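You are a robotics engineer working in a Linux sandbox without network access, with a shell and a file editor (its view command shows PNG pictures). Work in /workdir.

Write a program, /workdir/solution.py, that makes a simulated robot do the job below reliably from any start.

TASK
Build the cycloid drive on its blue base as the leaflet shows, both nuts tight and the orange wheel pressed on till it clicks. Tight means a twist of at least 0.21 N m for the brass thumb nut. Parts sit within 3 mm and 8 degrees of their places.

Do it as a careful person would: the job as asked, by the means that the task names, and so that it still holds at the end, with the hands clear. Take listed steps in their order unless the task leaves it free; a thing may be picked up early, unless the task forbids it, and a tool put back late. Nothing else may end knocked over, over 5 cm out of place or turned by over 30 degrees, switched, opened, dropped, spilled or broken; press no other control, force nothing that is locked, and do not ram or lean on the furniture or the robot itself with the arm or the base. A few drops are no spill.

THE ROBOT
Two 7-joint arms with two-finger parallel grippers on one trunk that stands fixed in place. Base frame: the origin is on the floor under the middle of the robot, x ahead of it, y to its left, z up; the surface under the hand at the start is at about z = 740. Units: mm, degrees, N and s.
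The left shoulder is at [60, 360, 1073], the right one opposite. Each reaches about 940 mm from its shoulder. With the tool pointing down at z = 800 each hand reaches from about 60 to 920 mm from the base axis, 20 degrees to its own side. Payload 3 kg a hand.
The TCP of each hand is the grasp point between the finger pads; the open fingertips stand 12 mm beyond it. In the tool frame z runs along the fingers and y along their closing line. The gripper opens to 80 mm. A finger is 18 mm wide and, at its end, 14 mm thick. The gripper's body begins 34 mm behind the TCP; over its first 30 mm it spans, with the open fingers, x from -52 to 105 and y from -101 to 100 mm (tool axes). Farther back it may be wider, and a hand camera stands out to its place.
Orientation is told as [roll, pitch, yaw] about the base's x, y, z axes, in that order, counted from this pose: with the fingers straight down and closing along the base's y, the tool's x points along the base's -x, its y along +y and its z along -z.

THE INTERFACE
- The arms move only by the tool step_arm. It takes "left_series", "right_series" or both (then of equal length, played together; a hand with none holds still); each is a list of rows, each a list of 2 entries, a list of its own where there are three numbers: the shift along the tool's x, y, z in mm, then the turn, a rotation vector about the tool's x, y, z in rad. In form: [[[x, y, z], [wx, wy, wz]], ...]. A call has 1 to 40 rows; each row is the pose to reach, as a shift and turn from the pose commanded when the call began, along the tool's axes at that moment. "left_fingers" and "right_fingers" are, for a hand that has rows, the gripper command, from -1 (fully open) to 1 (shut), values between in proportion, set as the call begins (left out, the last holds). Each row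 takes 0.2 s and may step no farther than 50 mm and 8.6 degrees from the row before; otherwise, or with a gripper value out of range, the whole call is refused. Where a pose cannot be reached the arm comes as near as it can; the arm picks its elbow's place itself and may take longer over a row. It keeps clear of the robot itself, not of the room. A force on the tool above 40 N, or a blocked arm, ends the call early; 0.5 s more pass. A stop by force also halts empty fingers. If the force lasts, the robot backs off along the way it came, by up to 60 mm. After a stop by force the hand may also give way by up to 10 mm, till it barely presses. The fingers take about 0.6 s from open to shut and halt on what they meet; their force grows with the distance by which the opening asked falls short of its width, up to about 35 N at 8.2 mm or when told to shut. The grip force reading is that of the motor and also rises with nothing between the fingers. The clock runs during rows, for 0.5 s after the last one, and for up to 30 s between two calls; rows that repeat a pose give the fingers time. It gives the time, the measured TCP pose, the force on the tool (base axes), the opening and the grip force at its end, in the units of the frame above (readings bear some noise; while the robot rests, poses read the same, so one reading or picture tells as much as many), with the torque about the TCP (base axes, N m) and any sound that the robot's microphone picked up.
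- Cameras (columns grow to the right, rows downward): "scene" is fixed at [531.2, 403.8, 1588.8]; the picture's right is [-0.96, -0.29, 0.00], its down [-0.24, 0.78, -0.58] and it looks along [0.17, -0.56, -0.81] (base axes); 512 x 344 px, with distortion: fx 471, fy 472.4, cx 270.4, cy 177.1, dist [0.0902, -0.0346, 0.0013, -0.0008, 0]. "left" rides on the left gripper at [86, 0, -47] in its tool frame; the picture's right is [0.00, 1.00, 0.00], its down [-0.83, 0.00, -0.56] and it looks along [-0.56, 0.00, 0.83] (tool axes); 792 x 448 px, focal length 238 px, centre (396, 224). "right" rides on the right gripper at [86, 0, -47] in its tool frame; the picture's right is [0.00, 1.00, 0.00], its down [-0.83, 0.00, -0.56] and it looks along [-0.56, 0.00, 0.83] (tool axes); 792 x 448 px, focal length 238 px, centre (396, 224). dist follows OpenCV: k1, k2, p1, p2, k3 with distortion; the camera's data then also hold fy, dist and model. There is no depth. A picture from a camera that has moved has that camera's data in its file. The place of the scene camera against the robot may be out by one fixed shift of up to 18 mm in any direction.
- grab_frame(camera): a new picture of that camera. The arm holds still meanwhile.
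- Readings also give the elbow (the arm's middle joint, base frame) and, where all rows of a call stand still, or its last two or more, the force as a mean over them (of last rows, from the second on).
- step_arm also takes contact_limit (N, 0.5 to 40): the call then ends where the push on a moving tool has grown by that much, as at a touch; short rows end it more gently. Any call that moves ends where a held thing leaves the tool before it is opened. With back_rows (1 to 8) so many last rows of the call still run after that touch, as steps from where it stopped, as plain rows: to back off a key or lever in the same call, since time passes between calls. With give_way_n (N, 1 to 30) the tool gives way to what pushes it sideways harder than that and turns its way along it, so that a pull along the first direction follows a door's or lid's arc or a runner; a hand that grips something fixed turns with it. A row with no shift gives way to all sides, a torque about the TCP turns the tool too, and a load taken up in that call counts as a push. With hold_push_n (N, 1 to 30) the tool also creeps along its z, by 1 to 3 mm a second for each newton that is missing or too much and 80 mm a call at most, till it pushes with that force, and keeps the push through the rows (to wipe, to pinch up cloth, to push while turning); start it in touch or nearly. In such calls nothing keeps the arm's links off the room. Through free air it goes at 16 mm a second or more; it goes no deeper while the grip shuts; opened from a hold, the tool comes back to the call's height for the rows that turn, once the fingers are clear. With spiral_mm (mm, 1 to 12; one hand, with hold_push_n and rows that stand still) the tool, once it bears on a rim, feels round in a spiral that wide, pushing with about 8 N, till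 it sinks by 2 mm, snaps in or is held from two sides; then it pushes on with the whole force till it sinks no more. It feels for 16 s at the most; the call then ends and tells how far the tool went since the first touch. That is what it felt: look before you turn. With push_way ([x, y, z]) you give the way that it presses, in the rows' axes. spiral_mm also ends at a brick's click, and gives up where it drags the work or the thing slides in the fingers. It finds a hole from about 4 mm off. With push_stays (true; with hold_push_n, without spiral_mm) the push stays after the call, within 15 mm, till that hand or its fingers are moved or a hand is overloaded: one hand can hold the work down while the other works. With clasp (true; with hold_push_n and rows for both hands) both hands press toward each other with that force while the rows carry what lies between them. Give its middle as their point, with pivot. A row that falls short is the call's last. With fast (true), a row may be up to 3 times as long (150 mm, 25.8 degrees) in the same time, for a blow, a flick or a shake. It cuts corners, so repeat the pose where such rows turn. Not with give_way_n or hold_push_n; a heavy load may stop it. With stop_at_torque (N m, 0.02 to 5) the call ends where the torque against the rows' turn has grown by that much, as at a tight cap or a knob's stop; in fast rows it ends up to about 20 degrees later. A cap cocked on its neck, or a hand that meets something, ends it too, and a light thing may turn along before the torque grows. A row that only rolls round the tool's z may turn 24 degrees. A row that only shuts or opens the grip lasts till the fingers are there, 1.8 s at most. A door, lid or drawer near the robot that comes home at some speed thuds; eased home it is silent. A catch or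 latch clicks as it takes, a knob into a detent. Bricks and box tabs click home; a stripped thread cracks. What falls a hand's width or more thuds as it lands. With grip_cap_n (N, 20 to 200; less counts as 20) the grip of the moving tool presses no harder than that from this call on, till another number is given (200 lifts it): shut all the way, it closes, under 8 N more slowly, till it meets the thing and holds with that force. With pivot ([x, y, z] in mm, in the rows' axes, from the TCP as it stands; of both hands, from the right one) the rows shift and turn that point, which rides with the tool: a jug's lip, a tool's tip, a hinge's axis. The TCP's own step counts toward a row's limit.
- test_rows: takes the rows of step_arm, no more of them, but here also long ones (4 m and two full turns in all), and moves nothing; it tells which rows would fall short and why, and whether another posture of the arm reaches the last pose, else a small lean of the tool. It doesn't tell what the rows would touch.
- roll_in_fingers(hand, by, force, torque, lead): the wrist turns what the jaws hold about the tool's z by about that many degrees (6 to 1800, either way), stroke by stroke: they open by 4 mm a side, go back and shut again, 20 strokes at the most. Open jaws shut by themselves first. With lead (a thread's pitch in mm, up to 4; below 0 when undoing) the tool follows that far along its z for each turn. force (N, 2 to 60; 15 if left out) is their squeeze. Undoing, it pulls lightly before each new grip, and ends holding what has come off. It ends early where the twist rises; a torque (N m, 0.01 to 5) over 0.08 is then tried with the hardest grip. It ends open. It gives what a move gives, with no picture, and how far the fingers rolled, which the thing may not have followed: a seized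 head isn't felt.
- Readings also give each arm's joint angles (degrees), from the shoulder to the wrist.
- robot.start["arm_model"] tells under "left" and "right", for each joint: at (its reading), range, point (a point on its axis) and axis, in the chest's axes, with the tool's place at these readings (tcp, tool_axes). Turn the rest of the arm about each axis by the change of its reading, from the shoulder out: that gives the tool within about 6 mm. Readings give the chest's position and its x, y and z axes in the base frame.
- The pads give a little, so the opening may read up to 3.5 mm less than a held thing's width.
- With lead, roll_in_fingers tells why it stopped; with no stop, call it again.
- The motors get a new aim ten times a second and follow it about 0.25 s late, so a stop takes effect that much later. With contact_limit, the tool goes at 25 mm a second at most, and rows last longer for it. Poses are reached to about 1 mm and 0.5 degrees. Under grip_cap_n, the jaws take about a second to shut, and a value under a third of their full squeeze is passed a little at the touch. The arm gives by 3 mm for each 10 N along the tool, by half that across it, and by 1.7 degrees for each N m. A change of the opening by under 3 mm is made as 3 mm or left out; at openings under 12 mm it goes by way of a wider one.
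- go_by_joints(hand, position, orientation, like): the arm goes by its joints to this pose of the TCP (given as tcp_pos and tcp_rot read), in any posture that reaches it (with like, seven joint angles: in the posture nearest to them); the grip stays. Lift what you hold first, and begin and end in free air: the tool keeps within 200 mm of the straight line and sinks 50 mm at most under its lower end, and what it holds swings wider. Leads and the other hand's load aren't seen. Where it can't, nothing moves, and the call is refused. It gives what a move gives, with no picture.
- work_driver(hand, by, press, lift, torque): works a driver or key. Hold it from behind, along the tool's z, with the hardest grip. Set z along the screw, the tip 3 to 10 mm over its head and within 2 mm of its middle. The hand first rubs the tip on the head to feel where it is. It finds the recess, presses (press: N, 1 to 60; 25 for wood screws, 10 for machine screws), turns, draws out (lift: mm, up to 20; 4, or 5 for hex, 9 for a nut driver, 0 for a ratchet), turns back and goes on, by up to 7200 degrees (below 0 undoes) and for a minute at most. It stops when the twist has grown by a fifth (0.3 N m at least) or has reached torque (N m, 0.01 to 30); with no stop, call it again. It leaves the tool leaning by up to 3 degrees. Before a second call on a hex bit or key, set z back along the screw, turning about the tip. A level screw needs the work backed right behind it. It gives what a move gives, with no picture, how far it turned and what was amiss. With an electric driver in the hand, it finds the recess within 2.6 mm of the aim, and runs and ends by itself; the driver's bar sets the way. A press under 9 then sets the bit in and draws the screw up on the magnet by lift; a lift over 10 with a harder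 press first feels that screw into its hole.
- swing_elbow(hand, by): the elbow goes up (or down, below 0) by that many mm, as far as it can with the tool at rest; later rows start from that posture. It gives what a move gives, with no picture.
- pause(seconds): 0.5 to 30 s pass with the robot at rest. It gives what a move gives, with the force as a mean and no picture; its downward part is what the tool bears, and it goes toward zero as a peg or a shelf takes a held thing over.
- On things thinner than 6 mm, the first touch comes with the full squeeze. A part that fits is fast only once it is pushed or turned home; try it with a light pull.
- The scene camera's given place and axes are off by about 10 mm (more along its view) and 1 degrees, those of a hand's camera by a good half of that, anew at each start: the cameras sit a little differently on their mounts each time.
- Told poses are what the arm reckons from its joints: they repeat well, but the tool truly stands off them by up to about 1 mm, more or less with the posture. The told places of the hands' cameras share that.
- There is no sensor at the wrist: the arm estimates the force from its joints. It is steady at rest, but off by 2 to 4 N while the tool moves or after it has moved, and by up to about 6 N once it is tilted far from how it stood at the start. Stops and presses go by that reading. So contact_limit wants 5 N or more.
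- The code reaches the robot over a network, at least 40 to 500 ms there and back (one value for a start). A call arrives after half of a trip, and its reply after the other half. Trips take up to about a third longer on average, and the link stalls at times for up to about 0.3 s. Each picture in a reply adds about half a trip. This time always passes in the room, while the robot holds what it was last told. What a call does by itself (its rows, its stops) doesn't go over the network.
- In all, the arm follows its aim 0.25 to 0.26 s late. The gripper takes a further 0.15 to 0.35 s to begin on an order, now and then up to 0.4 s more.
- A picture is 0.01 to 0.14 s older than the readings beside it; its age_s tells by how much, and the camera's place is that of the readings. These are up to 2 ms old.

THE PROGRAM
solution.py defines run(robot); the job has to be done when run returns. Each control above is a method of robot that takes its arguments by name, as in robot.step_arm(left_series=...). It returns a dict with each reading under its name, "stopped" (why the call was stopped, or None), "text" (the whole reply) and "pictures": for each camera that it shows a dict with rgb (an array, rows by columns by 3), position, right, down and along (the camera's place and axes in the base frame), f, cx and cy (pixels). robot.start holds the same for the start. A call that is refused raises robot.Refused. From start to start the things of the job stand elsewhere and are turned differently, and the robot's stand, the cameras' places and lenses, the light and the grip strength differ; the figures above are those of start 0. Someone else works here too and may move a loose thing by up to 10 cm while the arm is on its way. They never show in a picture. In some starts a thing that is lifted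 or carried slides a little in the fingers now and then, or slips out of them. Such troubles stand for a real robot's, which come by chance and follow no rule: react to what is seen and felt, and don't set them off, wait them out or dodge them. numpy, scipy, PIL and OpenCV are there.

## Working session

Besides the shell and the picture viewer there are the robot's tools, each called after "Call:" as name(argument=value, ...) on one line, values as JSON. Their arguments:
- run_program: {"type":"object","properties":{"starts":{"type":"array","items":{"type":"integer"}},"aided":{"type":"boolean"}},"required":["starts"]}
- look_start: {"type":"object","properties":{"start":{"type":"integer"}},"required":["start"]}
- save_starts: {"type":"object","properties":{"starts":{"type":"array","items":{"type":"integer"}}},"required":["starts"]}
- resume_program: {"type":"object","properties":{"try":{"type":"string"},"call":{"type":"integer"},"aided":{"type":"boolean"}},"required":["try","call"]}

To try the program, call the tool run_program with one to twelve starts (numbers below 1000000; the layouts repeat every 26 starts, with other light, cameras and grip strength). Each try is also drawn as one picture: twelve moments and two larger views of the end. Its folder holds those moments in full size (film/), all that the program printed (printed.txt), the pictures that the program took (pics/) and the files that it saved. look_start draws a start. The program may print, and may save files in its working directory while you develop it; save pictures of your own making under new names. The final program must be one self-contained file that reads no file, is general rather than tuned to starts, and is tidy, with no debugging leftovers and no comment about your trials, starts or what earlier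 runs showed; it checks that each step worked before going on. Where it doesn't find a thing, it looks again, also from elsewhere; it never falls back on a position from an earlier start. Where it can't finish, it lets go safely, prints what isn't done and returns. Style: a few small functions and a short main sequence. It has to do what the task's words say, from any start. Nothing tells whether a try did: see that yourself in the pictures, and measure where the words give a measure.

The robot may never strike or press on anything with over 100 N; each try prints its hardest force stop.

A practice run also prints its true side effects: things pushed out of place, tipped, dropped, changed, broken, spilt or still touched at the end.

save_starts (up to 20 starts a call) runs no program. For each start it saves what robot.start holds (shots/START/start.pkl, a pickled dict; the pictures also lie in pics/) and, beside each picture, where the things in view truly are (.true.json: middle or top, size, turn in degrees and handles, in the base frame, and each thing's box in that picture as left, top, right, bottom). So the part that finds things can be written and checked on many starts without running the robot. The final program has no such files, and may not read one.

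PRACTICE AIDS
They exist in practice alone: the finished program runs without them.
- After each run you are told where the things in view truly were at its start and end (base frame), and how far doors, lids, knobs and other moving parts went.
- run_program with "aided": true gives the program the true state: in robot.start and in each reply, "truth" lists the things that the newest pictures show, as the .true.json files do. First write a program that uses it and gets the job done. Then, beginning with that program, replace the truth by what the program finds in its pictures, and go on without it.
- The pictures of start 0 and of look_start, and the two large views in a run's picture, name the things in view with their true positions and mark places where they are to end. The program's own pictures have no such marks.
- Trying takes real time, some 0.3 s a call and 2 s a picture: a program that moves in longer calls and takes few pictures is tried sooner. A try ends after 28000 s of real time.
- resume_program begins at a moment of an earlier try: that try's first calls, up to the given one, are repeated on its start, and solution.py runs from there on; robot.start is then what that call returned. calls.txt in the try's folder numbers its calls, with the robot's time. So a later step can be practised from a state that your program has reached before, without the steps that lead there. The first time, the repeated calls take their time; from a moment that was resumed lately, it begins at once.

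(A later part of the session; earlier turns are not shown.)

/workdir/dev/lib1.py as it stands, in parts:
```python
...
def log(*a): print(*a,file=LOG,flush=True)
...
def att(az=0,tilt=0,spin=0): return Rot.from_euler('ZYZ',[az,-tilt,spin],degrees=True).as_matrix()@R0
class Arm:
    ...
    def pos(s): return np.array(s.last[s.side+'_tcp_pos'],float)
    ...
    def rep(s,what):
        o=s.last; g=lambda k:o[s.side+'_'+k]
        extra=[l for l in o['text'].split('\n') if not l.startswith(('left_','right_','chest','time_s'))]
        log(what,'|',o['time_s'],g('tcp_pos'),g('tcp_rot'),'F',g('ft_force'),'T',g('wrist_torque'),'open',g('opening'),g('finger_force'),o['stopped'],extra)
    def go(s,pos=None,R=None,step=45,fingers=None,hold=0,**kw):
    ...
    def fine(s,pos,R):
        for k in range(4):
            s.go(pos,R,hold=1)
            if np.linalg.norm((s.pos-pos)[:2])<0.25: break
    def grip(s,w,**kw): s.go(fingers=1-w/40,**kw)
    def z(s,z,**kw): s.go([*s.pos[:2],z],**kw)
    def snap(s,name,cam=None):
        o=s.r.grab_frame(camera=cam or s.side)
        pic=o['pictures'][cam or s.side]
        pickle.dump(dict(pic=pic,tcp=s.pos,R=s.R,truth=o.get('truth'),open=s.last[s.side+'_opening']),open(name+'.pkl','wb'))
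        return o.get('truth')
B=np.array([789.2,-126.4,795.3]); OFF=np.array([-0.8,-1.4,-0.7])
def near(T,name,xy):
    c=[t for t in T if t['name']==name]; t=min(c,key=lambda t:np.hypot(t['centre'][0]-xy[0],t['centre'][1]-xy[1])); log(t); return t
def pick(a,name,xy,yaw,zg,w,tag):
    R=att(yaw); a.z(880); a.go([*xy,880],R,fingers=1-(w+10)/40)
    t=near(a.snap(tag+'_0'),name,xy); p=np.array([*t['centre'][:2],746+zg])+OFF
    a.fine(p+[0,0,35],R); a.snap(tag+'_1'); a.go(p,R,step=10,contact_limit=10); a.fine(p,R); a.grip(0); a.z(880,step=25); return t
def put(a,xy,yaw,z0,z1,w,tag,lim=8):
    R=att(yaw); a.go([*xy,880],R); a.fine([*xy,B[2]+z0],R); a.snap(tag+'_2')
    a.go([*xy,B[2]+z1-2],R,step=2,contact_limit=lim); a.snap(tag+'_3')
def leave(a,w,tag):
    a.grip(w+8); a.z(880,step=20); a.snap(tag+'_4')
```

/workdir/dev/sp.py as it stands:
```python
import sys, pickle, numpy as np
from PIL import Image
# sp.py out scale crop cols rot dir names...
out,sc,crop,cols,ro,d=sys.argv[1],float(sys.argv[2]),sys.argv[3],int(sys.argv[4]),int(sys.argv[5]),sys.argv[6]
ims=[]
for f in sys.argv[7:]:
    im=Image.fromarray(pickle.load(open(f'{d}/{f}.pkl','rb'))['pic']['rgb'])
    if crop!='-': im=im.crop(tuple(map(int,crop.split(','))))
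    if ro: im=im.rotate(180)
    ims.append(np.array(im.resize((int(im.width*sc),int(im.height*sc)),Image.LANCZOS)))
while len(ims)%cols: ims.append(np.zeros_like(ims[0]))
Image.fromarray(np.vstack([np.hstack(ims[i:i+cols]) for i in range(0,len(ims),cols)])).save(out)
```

View /workdir/pics/a.png

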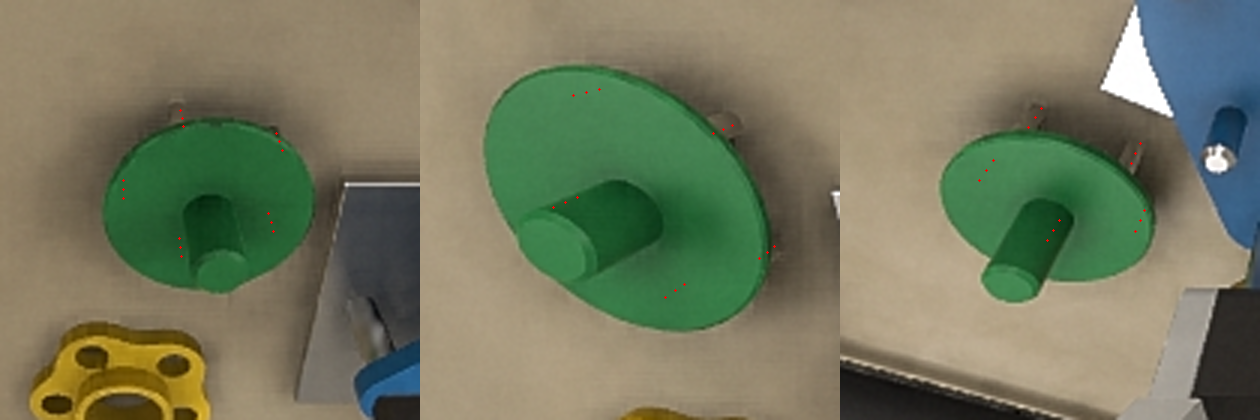

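```bash
cd /workdir; python - <<'E'
s=open('dev/lib1.py').read()
s=s.replace("""if not l.startswith(('left_','right_','chest','time_s'))]""","""if not l.startswith(('left_','right_','chest','time_s','left joints','right joints'))]""")
s=s.replace("""g('finger_force'),o['stopped'],extra)""","""g('finger_force'),extra or '')""")
s=s.replace("""        for k in range(4):
            s.go(pos,R,hold=1)
            if np.linalg.norm((s.pos-pos)[:2])<0.25: break""","""        for k in range(2):
            s.go(pos,R,hold=2)
            if np.linalg.norm((s.pos-pos)[:2])<0.6: break""")
s=s.replace("""R=att(yaw); a.z(880); a.go([*xy,880],R,fingers=1-(w+10)/40)""","""R=att(yaw); a.go([*xy,HI],R,fingers=1-(w+10)/40)""")
s=s.replace("a.z(880,","a.z(HI,").replace("a.go([*xy,880],R);","a.go([*xy,HI],R);")
s=s.replace("a.fine(p+[0,0,35],R); a.snap(tag+'_1'); a.go(p,R,step=10,contact_limit=10); a.fine(p,R);","a.fine(p+[0,0,35],R); a.go(p,R,step=10,contact_limit=10,hold=2);")
s+="HI=900\n"
open('dev/lib1.py','w').write(s)
E
cat > dev/e1.py <<'E'
def run(robot):
    a=Arm(robot,'right'); a.z(HI)
    t=pick(a,'lobed disc',(841,-285),87,20,40,'disc')
    put(a,B[:2]+[3.4,0],60,50,20,40,'disc'); leave(a,40,'disc')
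    a.go([734,-258,HI],att(0)); t=near(a.snap('h'),'output hub',(734,-258))
    yaw=(t['yaw']-90-36+36)%72-36
    pick(a,'output hub',t['centre'][:2],yaw+72,42,17,'hub')
    put(a,B[:2],72,70,42,17,'hub'); leave(a,17,'hub')
    pick(a,'bridge spacer',(735,63),-60,22,16,'s1')
    put(a,B[:2]+[0.37,70],0,72,22,16,'s1'); leave(a,16,'s1')
    print('ok')
E
cat dev/lib1.py dev/e1.py > solution.py; tail -3 runs/008_start0/calls.txt
```

```text
46 58.5 s step_arm
47 60.0 s step_arm
48 60.1 s grab_frame
```

Call:
resume_program(try="008_start0", call=48, aided=true)

```text
start 0: the program ran to its end; ended at 132 s after 47 calls; force stops 0; side effects: none; picture: runs/009_start0/film.png
truly, at the start (base frame, mm): ring roller middle [845.0, 115.0, 755.0], turned -90.0 degrees; ring roller middle [845.0, 63.0, 755.0], turned -90.0 degrees; ring roller middle [845.0, 11.0, 755.0], turned -90.0 degrees; ring roller middle [793.0, 115.0, 755.0], turned -90.0 degrees; ring roller middle [793.0, 63.0, 755.0], turned -90.0 degrees; ring roller middle [793.0, 11.0, 755.0], turned -90.0 degrees; bridge spacer middle [735.0, 115.0, 759.0], turned -90.0 degrees; bridge spacer middle [735.0, 63.0, 759.0], turned -90.0 degrees; eccentric cam middle [735.0, 11.0, 755.0], turned -90.0 degrees; cam bearing middle [635.0, 110.0, 754.0], turned 180.0 degrees; lobed disc middle [841.0, -285.0, 755.0], turned -63.0 degrees; output hub middle [734.0, -258.0, 771.0], turned 2.0 degrees; bearing bridge middle [640.0, -125.0, 760.0], turned -90.0 degrees; top bearing middle [600.0, -241.0, 751.0], turned 93.0 degrees; brass thumb nut middle [630.0, 50.0, 753.0], turned 180.0 degrees; brass thumb nut middle [670.0, 0.0, 753.0], turned 180.0 degrees
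truly, at the end (base frame, mm): ring roller middle [845.0, 115.0, 755.0], turned -90.0 degrees; ring roller middle [845.0, 63.0, 755.0], turned -90.0 degrees; ring roller middle [845.0, 11.0, 755.0], turned -90.0 degrees; ring roller middle [793.0, 115.0, 755.0], turned -90.0 degrees; ring roller middle [793.0, 63.0, 755.0], turned -90.0 degrees; ring roller middle [793.0, 11.0, 755.0], turned -90.0 degrees; bridge spacer middle [735.0, 115.0, 759.0], turned -90.0 degrees; bridge spacer middle [791.0, -55.0, 809.0], turned -37.0 degrees; eccentric cam middle [793.0, -125.0, 805.0], turned -82.0 degrees; cam bearing middle [793.0, -124.0, 804.0], turned -178.0 degrees; lobed disc middle [791.0, -124.0, 805.0], turned -90.0 degrees; output hub middle [790.0, -126.0, 823.0], turned -17.0 degrees; bearing bridge middle [640.0, -125.0, 760.0], turned -90.0 degrees; top bearing middle [600.0, -241.0, 751.0], turned 93.0 degrees; brass thumb nut middle [630.0, 50.0, 753.0], turned 180.0 degrees; brass thumb nut middle [670.0, 0.0, 753.0], turned 180.0 degrees
ok
```

```bash
cd /workdir; grep -A2 "contact_limit': 8" runs/009_start0/log.txt | cut -c1-210; grep "1.0 {}" runs/009_start0/log.txt | cut -c1-200; python dev/sp.py pics/a.png 1.6 216,130,576,448 3 0 runs/009_start0 disc_2 disc_3 disc_4 hub_2 hub_3 hub_4 s1_2 s1_3 s1_4
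```

```text
go [ 792.6 -126.4  813.3] None {'contact_limit': 8} | 79.0 [793.5, -126.0, 816.1] [0.0, -0.2, 60.0] F [0.3, -2.0, 4.3] T [0.19, 0.13, -0.07] open 38.8 34.9 
go [ 793.5 -126.   816.1] -0.19999999999999996 {} | 80.3 [793.6, -125.7, 815.6] [0.0, -0.3, 59.9] F [1.1, -0.8, 3.9] T [0.09, 0.1, -0.03] open 48.7 0.1 
go [ 793.6 -125.7  900. ] None {} | 82.0 [792.9, -126.1, 897.5] [0.1, -0.2, 59.9] F [1.4, 0.3, -1.2] T [-0.11, 0.2, -0.1] open 48.7 0.0 
--
go [ 789.2 -126.4  835.3] None {'contact_limit': 8} | 102.3 [789.8, -126.0, 838.9] [-0.3, 0.0, 72.3] F [3.0, 0.7, 5.6] T [-0.02, 0.18, 0.04] open 16.1 34.1 
go [ 789.8 -126.   838.9] 0.375 {} | 104.2 [789.9, -126.0, 838.8] [-0.1, 0.1, 72.3] F [1.5, -0.1, 1.1] T [-0.04, 0.22, 0.02] open 25.1 0.0 
go [ 789.9 -126.   900. ] None {} | 105.6 [789.8, -126.5, 896.8] [-0.1, 0.1, 72.2] F [0.8, 0.3, -1.6] T [-0.06, 0.19, -0.02] open 25.1 0.1 
--
go [789.6 -56.4 815.3] None {'contact_limit': 8} | 127.8 [789.4, -56.5, 816.4] [0.1, 0.0, 0.1] F [0.9, -0.2, 2.1] T [-0.07, 0.22, 0.03] open 14.9 34.7 
go [789.4 -56.5 816.4] 0.4 {} | 129.7 [789.4, -56.4, 815.4] [-0.4, -0.1, 0.1] F [0.5, 0.4, -0.9] T [-0.1, 0.14, -0.01] open 23.9 0.0 
go [789.4 -56.4 900. ] None {} | 131.3 [789.2, -56.4, 899.7] [-0.4, -0.1, 0.1] F [0.9, -0.4, -1.6] T [-0.13, 0.2, -0.08] open 23.9 0.0 
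go [ 840.4 -286.5  765.4] 1.0 {} | 69.8 [840.5, -286.6, 765.9] [0.1, -0.4, 86.7] F [-1.5, -1.0, 2.8] T [-0.11, 0.0, 0.01] open 38.8 35.4 
go [ 733.3 -258.5  786.7] 1.0 {} | 94.1 [733.2, -258.5, 786.8] [0.0, 0.1, 92.0] F [-0.6, -0.1, 0.5] T [-0.18, -0.06, 0.11] open 16.1 35.3 
go [733.7  61.1 767.4] 1.0 {} | 116.4 [733.7, 61.1, 767.4] [0.0, 0.3, -60.2] F [0.9, -0.5, -0.6] T [-0.05, 0.11, 0.06] open 14.9 35.5 
```

View /workdir/pics/a.png

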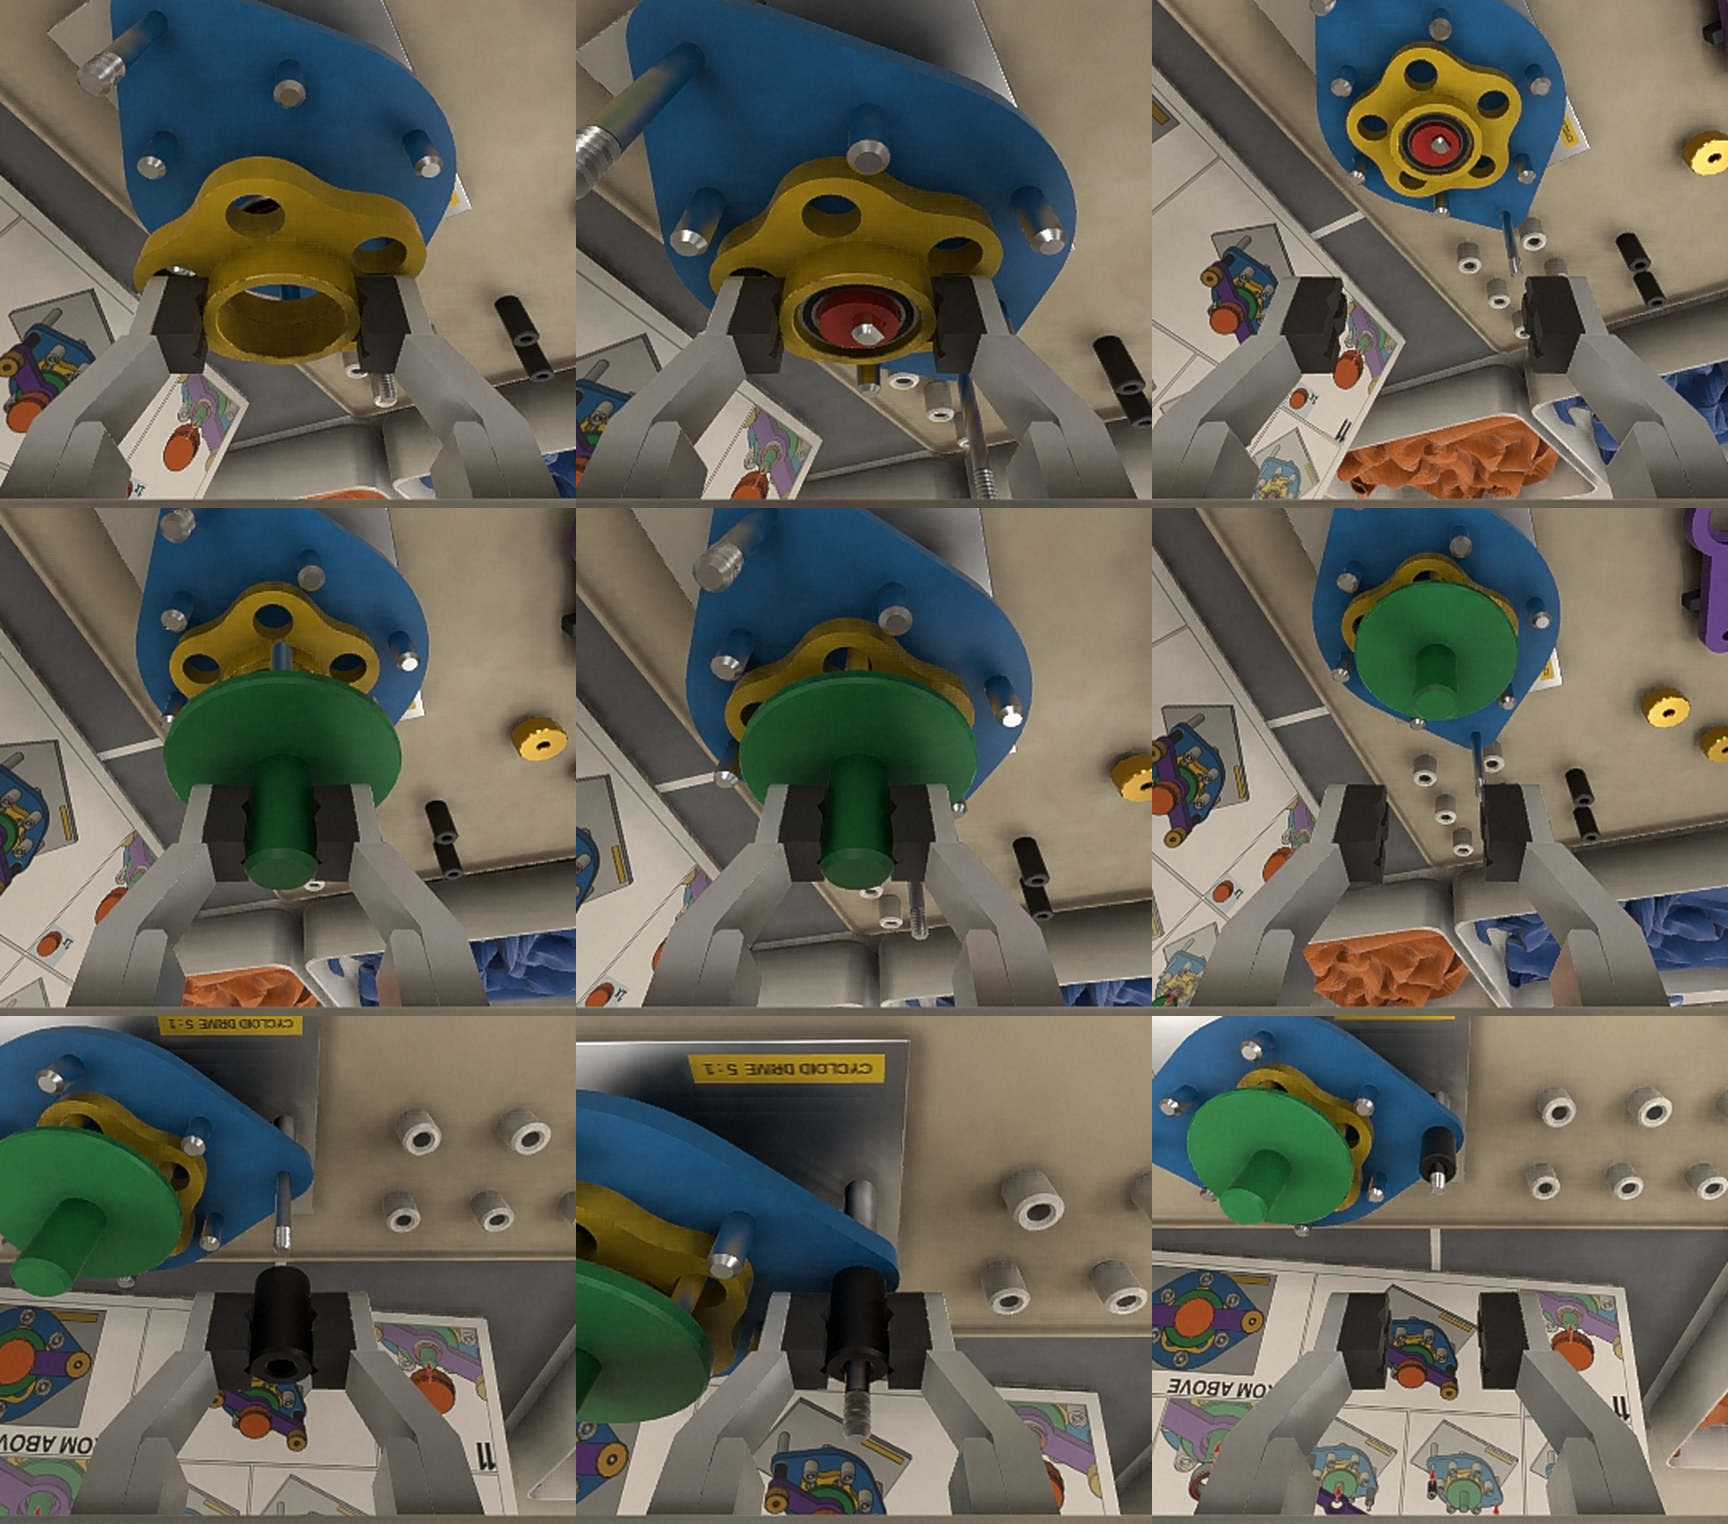

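```bash
cd /workdir; python - <<'E'
s=open('dev/lib1.py').read()
s=s.replace("R=att(yaw);","R=att(yaw) if np.isscalar(yaw) else att(*yaw);")
open('dev/lib1.py','w').write(s)
E
cat > dev/e1.py <<'E'
def run(robot):
    a=Arm(robot,'right'); a.z(HI)
    pick(a,'bridge spacer',(735,115),(35,12,0),23,16,'s2')
    put(a,B[:2]+[-0.37,-70],(0,12,0),72,23,16,'s2'); leave(a,16,'s2')
    pick(a,'bearing bridge',(640,-125),90-0.3,10+13.5,43,'br')
    put(a,B[:2],90-0.3,72,25.5+13.5,43,'br'); leave(a,43,'br')
    pick(a,'top bearing',(600,-241),0,13.5,30,'tb')
    put(a,B[:2],0,72,42,30,'tb'); leave(a,30,'tb')
    pick(a,'brass thumb nut',(670,0),0,14.5,28,'n1')
    put(a,B[:2]+[-0.37,-70],0,65,48,28,'n1')
    print('ok')
E
cat dev/lib1.py dev/e1.py > solution.py; tail -1 runs/009_start0/calls.txt
```

```text
95 131.4 s grab_frame
```

Call:
resume_program(try="009_start0", call=95, aided=true)

```text
start 0: the program ran to its end; ended at 216 s after 59 calls; force stops 0; side effects: cy nut1 is still touched; picture: runs/010_start0/film.png
truly, at the start (base frame, mm): ring roller middle [845.0, 115.0, 755.0], turned -90.0 degrees; ring roller middle [845.0, 63.0, 755.0], turned -90.0 degrees; ring roller middle [845.0, 11.0, 755.0], turned -90.0 degrees; ring roller middle [793.0, 115.0, 755.0], turned -90.0 degrees; ring roller middle [793.0, 63.0, 755.0], turned -90.0 degrees; ring roller middle [793.0, 11.0, 755.0], turned -90.0 degrees; bridge spacer middle [735.0, 115.0, 759.0], turned -90.0 degrees; bridge spacer middle [735.0, 63.0, 759.0], turned -90.0 degrees; eccentric cam middle [735.0, 11.0, 755.0], turned -90.0 degrees; cam bearing middle [635.0, 110.0, 754.0], turned 180.0 degrees; lobed disc middle [841.0, -285.0, 755.0], turned -63.0 degrees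; output hub middle [734.0, -258.0, 771.0], turned 2.0 degrees; bearing bridge middle [640.0, -125.0, 760.0], turned -90.0 degrees; top bearing middle [600.0, -241.0, 751.0], turned 93.0 degrees; brass thumb nut middle [630.0, 50.0, 753.0], turned 180.0 degrees; brass thumb nut middle [670.0, 0.0, 753.0], turned 180.0 degrees
truly, at the end (base frame, mm): ring roller middle [845.0, 115.0, 755.0], turned -90.0 degrees; ring roller middle [845.0, 63.0, 755.0], turned -90.0 degrees; ring roller middle [845.0, 11.0, 755.0], turned -90.0 degrees; ring roller middle [793.0, 115.0, 755.0], turned -90.0 degrees; ring roller middle [793.0, 63.0, 755.0], turned -90.0 degrees; ring roller middle [793.0, 11.0, 755.0], turned -90.0 degrees; bridge spacer middle [791.0, -196.0, 809.0], turned -124.0 degrees; bridge spacer middle [791.0, -56.0, 809.0], turned -37.0 degrees; eccentric cam middle [794.0, -125.0, 805.0], turned -82.0 degrees; cam bearing middle [794.0, -124.0, 804.0], turned -178.0 degrees; lobed disc middle [791.0, -125.0, 805.0], turned -89.0 degrees; output hub middle [791.0, -126.0, 823.0], turned -17.0 degrees; bearing bridge middle [790.0, -125.0, 825.0], turned -90.0 degrees; top bearing middle [791.0, -125.0, 829.0], turned 94.0 degrees; brass thumb nut middle [630.0, 50.0, 753.0], turned 180.0 degrees; brass thumb nut middle [791.0, -196.0, 843.0], turned 180.0 degrees
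ok
```

```bash
cd /workdir; R=runs/010_start0; grep -A1 "contact_limit': 8" $R/log.txt | cut -c1-210; grep "1.0 {}" $R/log.txt | cut -c1-200; python dev/sp.py pics/a.png 1.3 176,130,616,448 3 0 $R br_2 br_3 br_4 tb_2 tb_3 tb_4 n1_2 n1_3; tail -1 $R/calls.txt
```

```text
go [ 788.8 -196.4  816.3] None {'contact_limit': 8} | 150.3 [788.9, -197.0, 817.2] [-0.2, -12.3, 0.0] F [0.1, 0.1, 1.0] T [0.08, 0.05, 0.17] open 15.2 34.9 
go [ 788.9 -197.   817.2] 0.4 {} | 151.6 [788.7, -197.1, 815.8] [-0.2, -12.3, 0.0] F [0.0, 0.3, -0.9] T [-0.08, 0.07, 0.18] open 24.2 0.0 
--
go [ 789.2 -126.4  832.3] None {'contact_limit': 8} | 173.6 [789.5, -126.6, 834.3] [-0.1, 0.0, 89.8] F [2.7, 0.4, 0.8] T [0.05, 0.42, -0.01] open 42.8 34.1 ["stopped in row 18 (right hand): the force on the too
go [ 789.5 -126.6  834.3] -0.2749999999999999 {} | 175.0 [789.5, -126.5, 834.3] [-0.1, 0.0, 89.3] F [2.0, 0.4, 1.3] T [0.09, 0.36, 0.02] open 50.8 0.0 
--
go [ 789.2 -126.4  835.3] None {'contact_limit': 8} | 195.4 [789.3, -126.3, 841.0] [0.0, -0.2, 0.1] F [-0.6, -1.1, 1.8] T [-0.03, 0.09, 0.09] open 29.1 35.4 ["stopped in row 16 (right hand): the force on the to
go [ 789.3 -126.3  841. ] 0.050000000000000044 {} | 197.1 [789.3, -126.3, 840.9] [0.0, -0.2, 0.1] F [0.4, -1.1, -1.2] T [0.07, 0.04, 0.12] open 38.1 0.1 
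--
go [ 788.8 -196.4  841.3] None {'contact_limit': 8} | 215.5 [789.6, -196.7, 848.9] [-0.1, -0.3, -0.1] F [1.8, 0.1, -0.4] T [-0.13, 0.32, 0.06] open 27.0 35.2 ["stopped in row 10 (right hand): the force on the t
go [734.  113.7 768. ] 1.0 {} | 139.1 [734.0, 113.7, 768.0] [0.0, -12.1, 34.9] F [0.5, 1.0, -1.7] T [-0.17, 0.12, 0.07] open 15.2 35.2 
go [ 638.9 -126.8  768.7] 1.0 {} | 163.2 [638.9, -126.8, 768.8] [0.0, 0.0, 90.0] F [1.2, -0.3, -0.5] T [0.12, 0.22, 0.06] open 42.8 35.5 
go [ 599.  -242.3  758.2] 1.0 {} | 186.3 [598.9, -242.3, 758.1] [0.0, 0.1, -0.3] F [1.3, 0.5, 0.0] T [-0.04, 0.21, 0.03] open 29.1 35.5 
go [668.3  -1.2 759.7] 1.0 {} | 206.7 [668.3, -1.3, 759.7] [0.1, -0.3, 0.5] F [0.7, 0.3, -0.4] T [-0.15, 0.09, 0.04] open 27.0 35.3 
154 215.6 s grab_frame
```

View /workdir/pics/a.png

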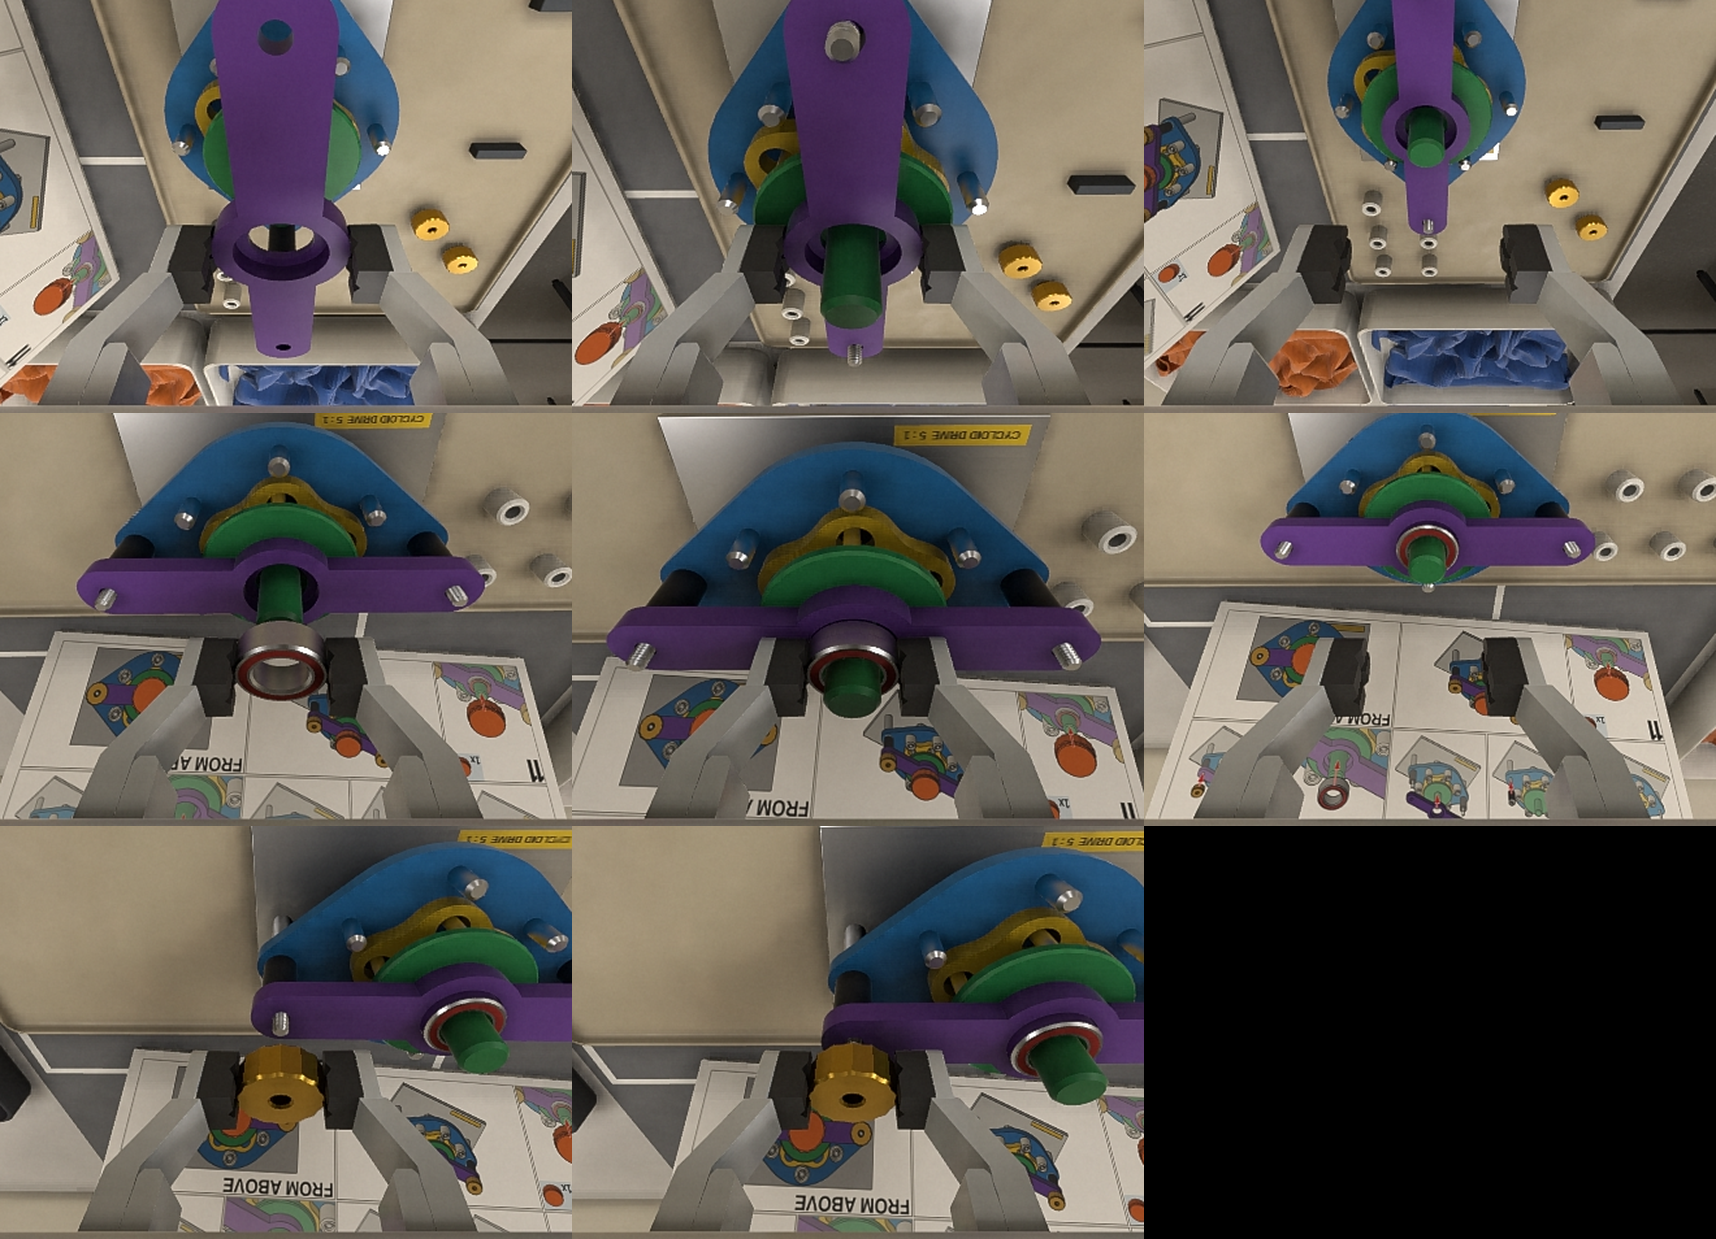

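```bash
cd /workdir; cat > dev/e1.py <<'E'
def roll(a,**kw):
    a.last=a.r.roll_in_fingers(hand=a.side,**kw); a.rep(f'roll {kw}')
def run(robot):
    a=Arm(robot,'right'); a.z(a.pos[2]-1,hold=2)
    for k in range(5):
        roll(a,by=360 if k==0 else 1800,force=15,torque=0.3,lead=1.0)
        near(a.snap(f'r{k}'),'brass thumb nut',(790,-195))
        if k and 'twist' in a.last['text'] and 'no stop' not in a.last['text'] and k>1: break
    a.z(HI)
    t=pick(a,'output wheel' if 0 else [t['name'] for t in a.go([635,-382,HI],att(90)) and a.snap('w') if 'wheel' in t['name']][0],(635,-382),90,13.5,47,'w')
    put(a,B[:2],0,80,50,47,'w')
    for f in (10,20,30):
        a.go(hold=8,hold_push_n=f); log([t for t in a.snap(f'p{f}') if 'wheel' in t['name']])
    leave(a,47,'w')
    print('ok')
E
cat dev/lib1.py dev/e1.py > solution.py
```

```text
(no output)
```

Call:
resume_program(try="010_start0", call=153, aided=true)

```text
start 0: the program ran to its end; ended at 553 s after 35 calls; force stops 0; side effects: none; picture: runs/011_start0/film.png
truly, at the start (base frame, mm): ring roller middle [845.0, 115.0, 755.0], turned -90.0 degrees; ring roller middle [845.0, 63.0, 755.0], turned -90.0 degrees; ring roller middle [845.0, 11.0, 755.0], turned -90.0 degrees; ring roller middle [793.0, 115.0, 755.0], turned -90.0 degrees; ring roller middle [793.0, 63.0, 755.0], turned -90.0 degrees; ring roller middle [793.0, 11.0, 755.0], turned -90.0 degrees; bridge spacer middle [735.0, 115.0, 759.0], turned -90.0 degrees; bridge spacer middle [735.0, 63.0, 759.0], turned -90.0 degrees; eccentric cam middle [735.0, 11.0, 755.0], turned -90.0 degrees; cam bearing middle [635.0, 110.0, 754.0], turned 180.0 degrees; lobed disc middle [841.0, -285.0, 755.0], turned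 -63.0 degrees; output hub middle [734.0, -258.0, 771.0], turned 2.0 degrees; bearing bridge middle [640.0, -125.0, 760.0], turned -90.0 degrees; top bearing middle [600.0, -241.0, 751.0], turned 93.0 degrees; brass thumb nut middle [630.0, 50.0, 753.0], turned 180.0 degrees; brass thumb nut middle [670.0, 0.0, 753.0], turned 180.0 degrees
truly, at the end (base frame, mm): ring roller middle [845.0, 115.0, 755.0], turned -90.0 degrees; ring roller middle [845.0, 63.0, 755.0], turned -90.0 degrees; ring roller middle [845.0, 11.0, 755.0], turned -90.0 degrees; ring roller middle [793.0, 115.0, 755.0], turned -90.0 degrees; ring roller middle [793.0, 63.0, 755.0], turned -90.0 degrees; ring roller middle [793.0, 11.0, 755.0], turned -90.0 degrees; bridge spacer middle [787.0, -199.0, 809.0], turned -128.0 degrees; bridge spacer middle [795.0, -59.0, 809.0], turned -40.0 degrees; lobed disc middle [792.0, -129.0, 805.0], turned -91.0 degrees; output hub middle [791.0, -129.0, 823.0], turned -19.0 degrees; bearing bridge middle [791.0, -128.0, 825.0], turned -93.0 degrees; top bearing middle [791.0, -129.0, 829.0], turned 92.0 degrees; brass thumb nut middle [630.0, 50.0, 753.0], turned 180.0 degrees; brass thumb nut middle [787.0, -199.0, 837.0], turned -177.0 degrees; output wheel middle [635.0, -382.0, 753.0], turned 89.0 degrees; drive base middle [790.0, -129.0, 791.0], turned -93.0 degrees
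ok
```

```bash
cd /workdir; R=runs/011_start0; grep -v "^go.*None {} " $R/log.txt | sed "s/'size.*'yaw/'yaw/; s/'box.*//" | cut -c1-600; ls $R
```

```text
roll {'by': 360, 'force': 15, 'torque': 0.3, 'lead': 1.0} | 245.6 [789.6, -197.1, 848.8] [0.2, -0.5, -0.4] F [1.3, 1.0, -0.6] T [-0.21, 0.11, -0.01] open 41.9 0.0 ['fingers rolled: 360.0', 'strokes: 4']
{'name': 'brass thumb nut', 'centre': [789.0, -196.0, 842.0], 'yaw': 180.0, 'tilt': 0, 'foot_top_z': [834.0, 849.0]}
roll {'by': 1800, 'force': 15, 'torque': 0.3, 'lead': 1.0} | 312.5 [789.5, -197.4, 847.2] [0.9, 0.2, -101.2] F [0.9, 0.9, -0.1] T [-0.09, 0.3, -0.03] open 41.9 0.0 ['fingers rolled: 1000.0', 'strokes: 7']
{'name': 'brass thumb nut', 'centre': [789.0, -196.0, 839.0], 'yaw': -101.0, 'tilt': 0, 'foot_top_z': [832.0, 847.0]}
roll {'by': 1800, 'force': 15, 'torque': 0.3, 'lead': 1.0} | 377.4 [789.6, -197.1, 845.9] [0.4, 0.1, -101.8] F [2.3, -0.5, 0.0] T [0.16, 0.37, -0.09] open 42.5 0.1 ['fingers rolled: 900.0', 'strokes: 6']
{'name': 'brass thumb nut', 'centre': [789.0, -196.0, 837.0], 'yaw': -166.0, 'tilt': 0, 'foot_top_z': [829.0, 844.0]}
roll {'by': 1800, 'force': 15, 'torque': 0.3, 'lead': 1.0} | 449.7 [788.6, -198.8, 847.9] [0.0, -0.3, -102.2] F [0.9, -0.2, -1.3] T [-0.1, 0.23, -0.06] open 42.2 0.0 ['fingers rolled: 900.0', 'strokes: 6']
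{'name': 'brass thumb nut', 'centre': [788.0, -198.0, 837.0], 'yaw': -173.0, 'tilt': 0, 'foot_top_z': [829.0, 844.0]}
roll {'by': 1800, 'force': 15, 'torque': 0.3, 'lead': 1.0} | 522.8 [787.0, -199.1, 847.6] [0.0, 0.2, -101.8] F [1.6, 0.5, 0.1] T [-0.07, 0.21, 0.07] open 42.2 0.0 ['fingers rolled: 900.0', 'strokes: 6']
{'name': 'brass thumb nut', 'centre': [787.0, -199.0, 837.0], 'yaw': -177.0, 'tilt': 0, 'foot_top_z': [829.0, 844.0]}
go [ 635. -382.  900.] -0.42500000000000004 {} | 527.7 [749.8, -243.4, 900.2] [0.0, 0.2, -143.1] F [0.3, -0.9, -0.5] T [0.12, 0.2, -0.04] open 57.0 0.0 ['right hand out of reach, approached as far as the arm can: row 1 (row 1: joint 7 at its end (1 is at the shoulder); short by 11.0 mm and 8.0 degrees)']
{'name': 'output wheel', 'centre': [635.0, -382.0, 753.0], 'yaw': 89.0, 'tilt': 0, 'foot_top_z': [746.0, 760.0]}
go [ 634.2 -383.4  758.8] None {'contact_limit': 10} | 530.5 [749.7, -243.3, 900.2] [0.0, 0.2, -143.1] F [0.2, -0.9, -0.4] T [0.13, 0.17, -0.05] open 57.0 0.1 ['right hand out of reach, approached as far as the arm can: row 1 (row 1: joint 7 at its end (1 is at the shoulder); short by 10.0 mm and 5.0 degrees)']
go [ 749.7 -243.3  900.2] 1.0 {} | 531.9 [749.7, -243.3, 900.2] [0.0, 0.2, -143.1] F [0.3, -0.8, -0.5] T [0.11, 0.18, -0.04] open 0.0 26.5 
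go [ 789.2 -126.4  843.3] None {'contact_limit': 8} | 541.6 [789.9, -126.5, 860.5] [0.1, -0.1, -0.3] F [0.8, 0.1, 0.3] T [0.14, 0.14, 0.03] open 0.0 25.8 ["stopped in row 12 (right hand): the force on the tool changed by as much as was asked; the commanded pose now lies on the row's line, as far along as the tool got"]
go [ 789.9 -126.5  860.5] None {'hold_push_n': 10} | 544.1 [789.7, -126.5, 860.4] [0.1, -0.3, -0.3] F [0.6, -0.3, 9.8] T [0.08, 0.18, 0.03] open 0.0 26.2 
[{'name': 'output wheel', 'centre': [635.0, -382.0, 753.0], 'yaw': 89.0, 'tilt': 0, 'foot_top_z': [746.0, 760.0]}]
go [ 789.7 -126.5  860.4] None {'hold_push_n': 20} | 546.7 [790.3, -126.3, 860.3] [0.1, -0.4, -0.3] F [-1.8, -0.7, 20.2] T [-0.05, 0.22, 0.04] open 0.0 26.4 
[{'name': 'output wheel', 'centre': [635.0, -382.0, 753.0], 'yaw': 89.0, 'tilt': 0, 'foot_top_z': [746.0, 760.0]}]
go [ 790.3 -126.3  860.3] None {'hold_push_n': 30} | 549.3 [790.7, -126.2, 860.1] [0.0, -0.6, -0.4] F [-4.0, -1.2, 30.2] T [-0.1, 0.27, -0.01] open 0.0 26.5 
[{'name': 'output wheel', 'centre': [635.0, -382.0, 753.0], 'yaw': 89.0, 'tilt': 0, 'foot_top_z': [746.0, 760.0]}]
go [ 790.7 -126.2  860.1] -0.375 {} | 551.8 [791.5, -125.8, 860.4] [0.1, -0.4, -0.4] F [1.0, 0.8, 0.2] T [-0.1, 0.14, -0.07] open 54.9 0.0 
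calls.txt
film
film.png
log.txt
p10.pkl
p20.pkl
p30.pkl
pics
printed.txt
r0.pkl
r1.pkl
r2.pkl
r3.pkl
r4.pkl
solution.py
w.pkl
w_0.pkl
w_2.pkl
w_3.pkl
w_4.pkl
```

```bash
cd /workdir; cat > dev/e1.py <<'E'
def turn(a,deg,per=24,dz=0.,**kw):
    n=int(np.ceil(abs(deg)/per))
    rows=[[[0,0,dz*k/n],[0,0,np.radians(deg)*k/n]] for k in range(1,n+1)]
    a.last=a.r.step_arm(right_series=rows,**kw); a.rep(f'turn {deg} {kw} j7 {a.last["right_joint angles"][6]}')
    return a.last['stopped']
def j7(a): return a.last['right_joint angles'][6]
def run(robot):
    a=Arm(robot,'right'); a.z(a.pos[2]-1,hold=1)
    turn(a,90,dz=0.25,stop_at_torque=0.25)
    a.grip(35); tot=90
    for k in range(10):
        z=a.pos[2]; 
        try: turn(a,-300,per=60 if k%2 else 24,dz=z-max(B[2]+48.5,z-1.5),fast=bool(k%2))
        except robot.Refused as e: log(e); turn(a,-300,dz=z-max(B[2]+48.5,z-1.5))
        a.grip(0,grip_cap_n=20)
        st=turn(a,300,per=24 if tot<1800 else 8,dz=0.83,stop_at_torque=0.2); tot+=300
        if k in(2,5) or st: near(a.snap(f'r{k}'),'brass thumb nut',(790,-195))
        if st: break
        a.grip(35)
    a.grip(35); turn(a,-40); a.grip(0,grip_cap_n=200)
    for k in range(10):
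        turn(a,2)
        if k%3==0: near(a.snap(f't{k}'),'brass thumb nut',(790,-195))
    a.grip(35); a.z(HI); y=a.last['right_tcp_rot'][2]; turn(a,-(j7(a)+60))
    log(a.snap('e'))
    pick(a,'output wheel',(635,-382),90,13.5,47,'w')
    put(a,B[:2],0,80,50,47,'w')
    print('ok')
E
cat dev/lib1.py dev/e1.py > solution.py
```

```text
(no output)
```

Call:
resume_program(try="010_start0", call=153, aided=true)

```text
start 0: the program ran to its end; ended at 313 s after 64 calls; force stops 0; side effects: cy flange is still touched; picture: runs/012_start0/film.png
truly, at the start (base frame, mm): ring roller middle [845.0, 115.0, 755.0], turned -90.0 degrees; ring roller middle [845.0, 63.0, 755.0], turned -90.0 degrees; ring roller middle [845.0, 11.0, 755.0], turned -90.0 degrees; ring roller middle [793.0, 115.0, 755.0], turned -90.0 degrees; ring roller middle [793.0, 63.0, 755.0], turned -90.0 degrees; ring roller middle [793.0, 11.0, 755.0], turned -90.0 degrees; bridge spacer middle [735.0, 115.0, 759.0], turned -90.0 degrees; bridge spacer middle [735.0, 63.0, 759.0], turned -90.0 degrees; eccentric cam middle [735.0, 11.0, 755.0], turned -90.0 degrees; cam bearing middle [635.0, 110.0, 754.0], turned 180.0 degrees; lobed disc middle [841.0, -285.0, 755.0], turned -63.0 degrees; output hub middle [734.0, -258.0, 771.0], turned 2.0 degrees; bearing bridge middle [640.0, -125.0, 760.0], turned -90.0 degrees; top bearing middle [600.0, -241.0, 751.0], turned 93.0 degrees; brass thumb nut middle [630.0, 50.0, 753.0], turned 180.0 degrees; brass thumb nut middle [670.0, 0.0, 753.0], turned 180.0 degrees
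truly, at the end (base frame, mm): ring roller middle [845.0, 115.0, 755.0], turned -90.0 degrees; ring roller middle [845.0, 63.0, 755.0], turned -90.0 degrees; ring roller middle [845.0, 11.0, 755.0], turned -90.0 degrees; ring roller middle [793.0, 115.0, 755.0], turned -90.0 degrees; ring roller middle [793.0, 63.0, 755.0], turned -90.0 degrees; ring roller middle [793.0, 11.0, 755.0], turned -90.0 degrees; bridge spacer middle [790.0, -196.0, 809.0], turned -125.0 degrees; bridge spacer middle [790.0, -56.0, 809.0], turned -37.0 degrees; lobed disc middle [791.0, -125.0, 805.0], turned -90.0 degrees; output hub middle [790.0, -126.0, 823.0], turned -17.0 degrees; bearing bridge middle [790.0, -126.0, 825.0], turned -90.0 degrees; top bearing middle [790.0, -126.0, 829.0], turned 94.0 degrees; brass thumb nut middle [630.0, 50.0, 753.0], turned 180.0 degrees; brass thumb nut middle [790.0, -196.0, 838.0], turned -30.0 degrees; output wheel middle [791.0, -125.0, 852.0], turned 0.0 degrees; drive base middle [790.0, -126.0, 791.0], turned -90.0 degrees
ok
```

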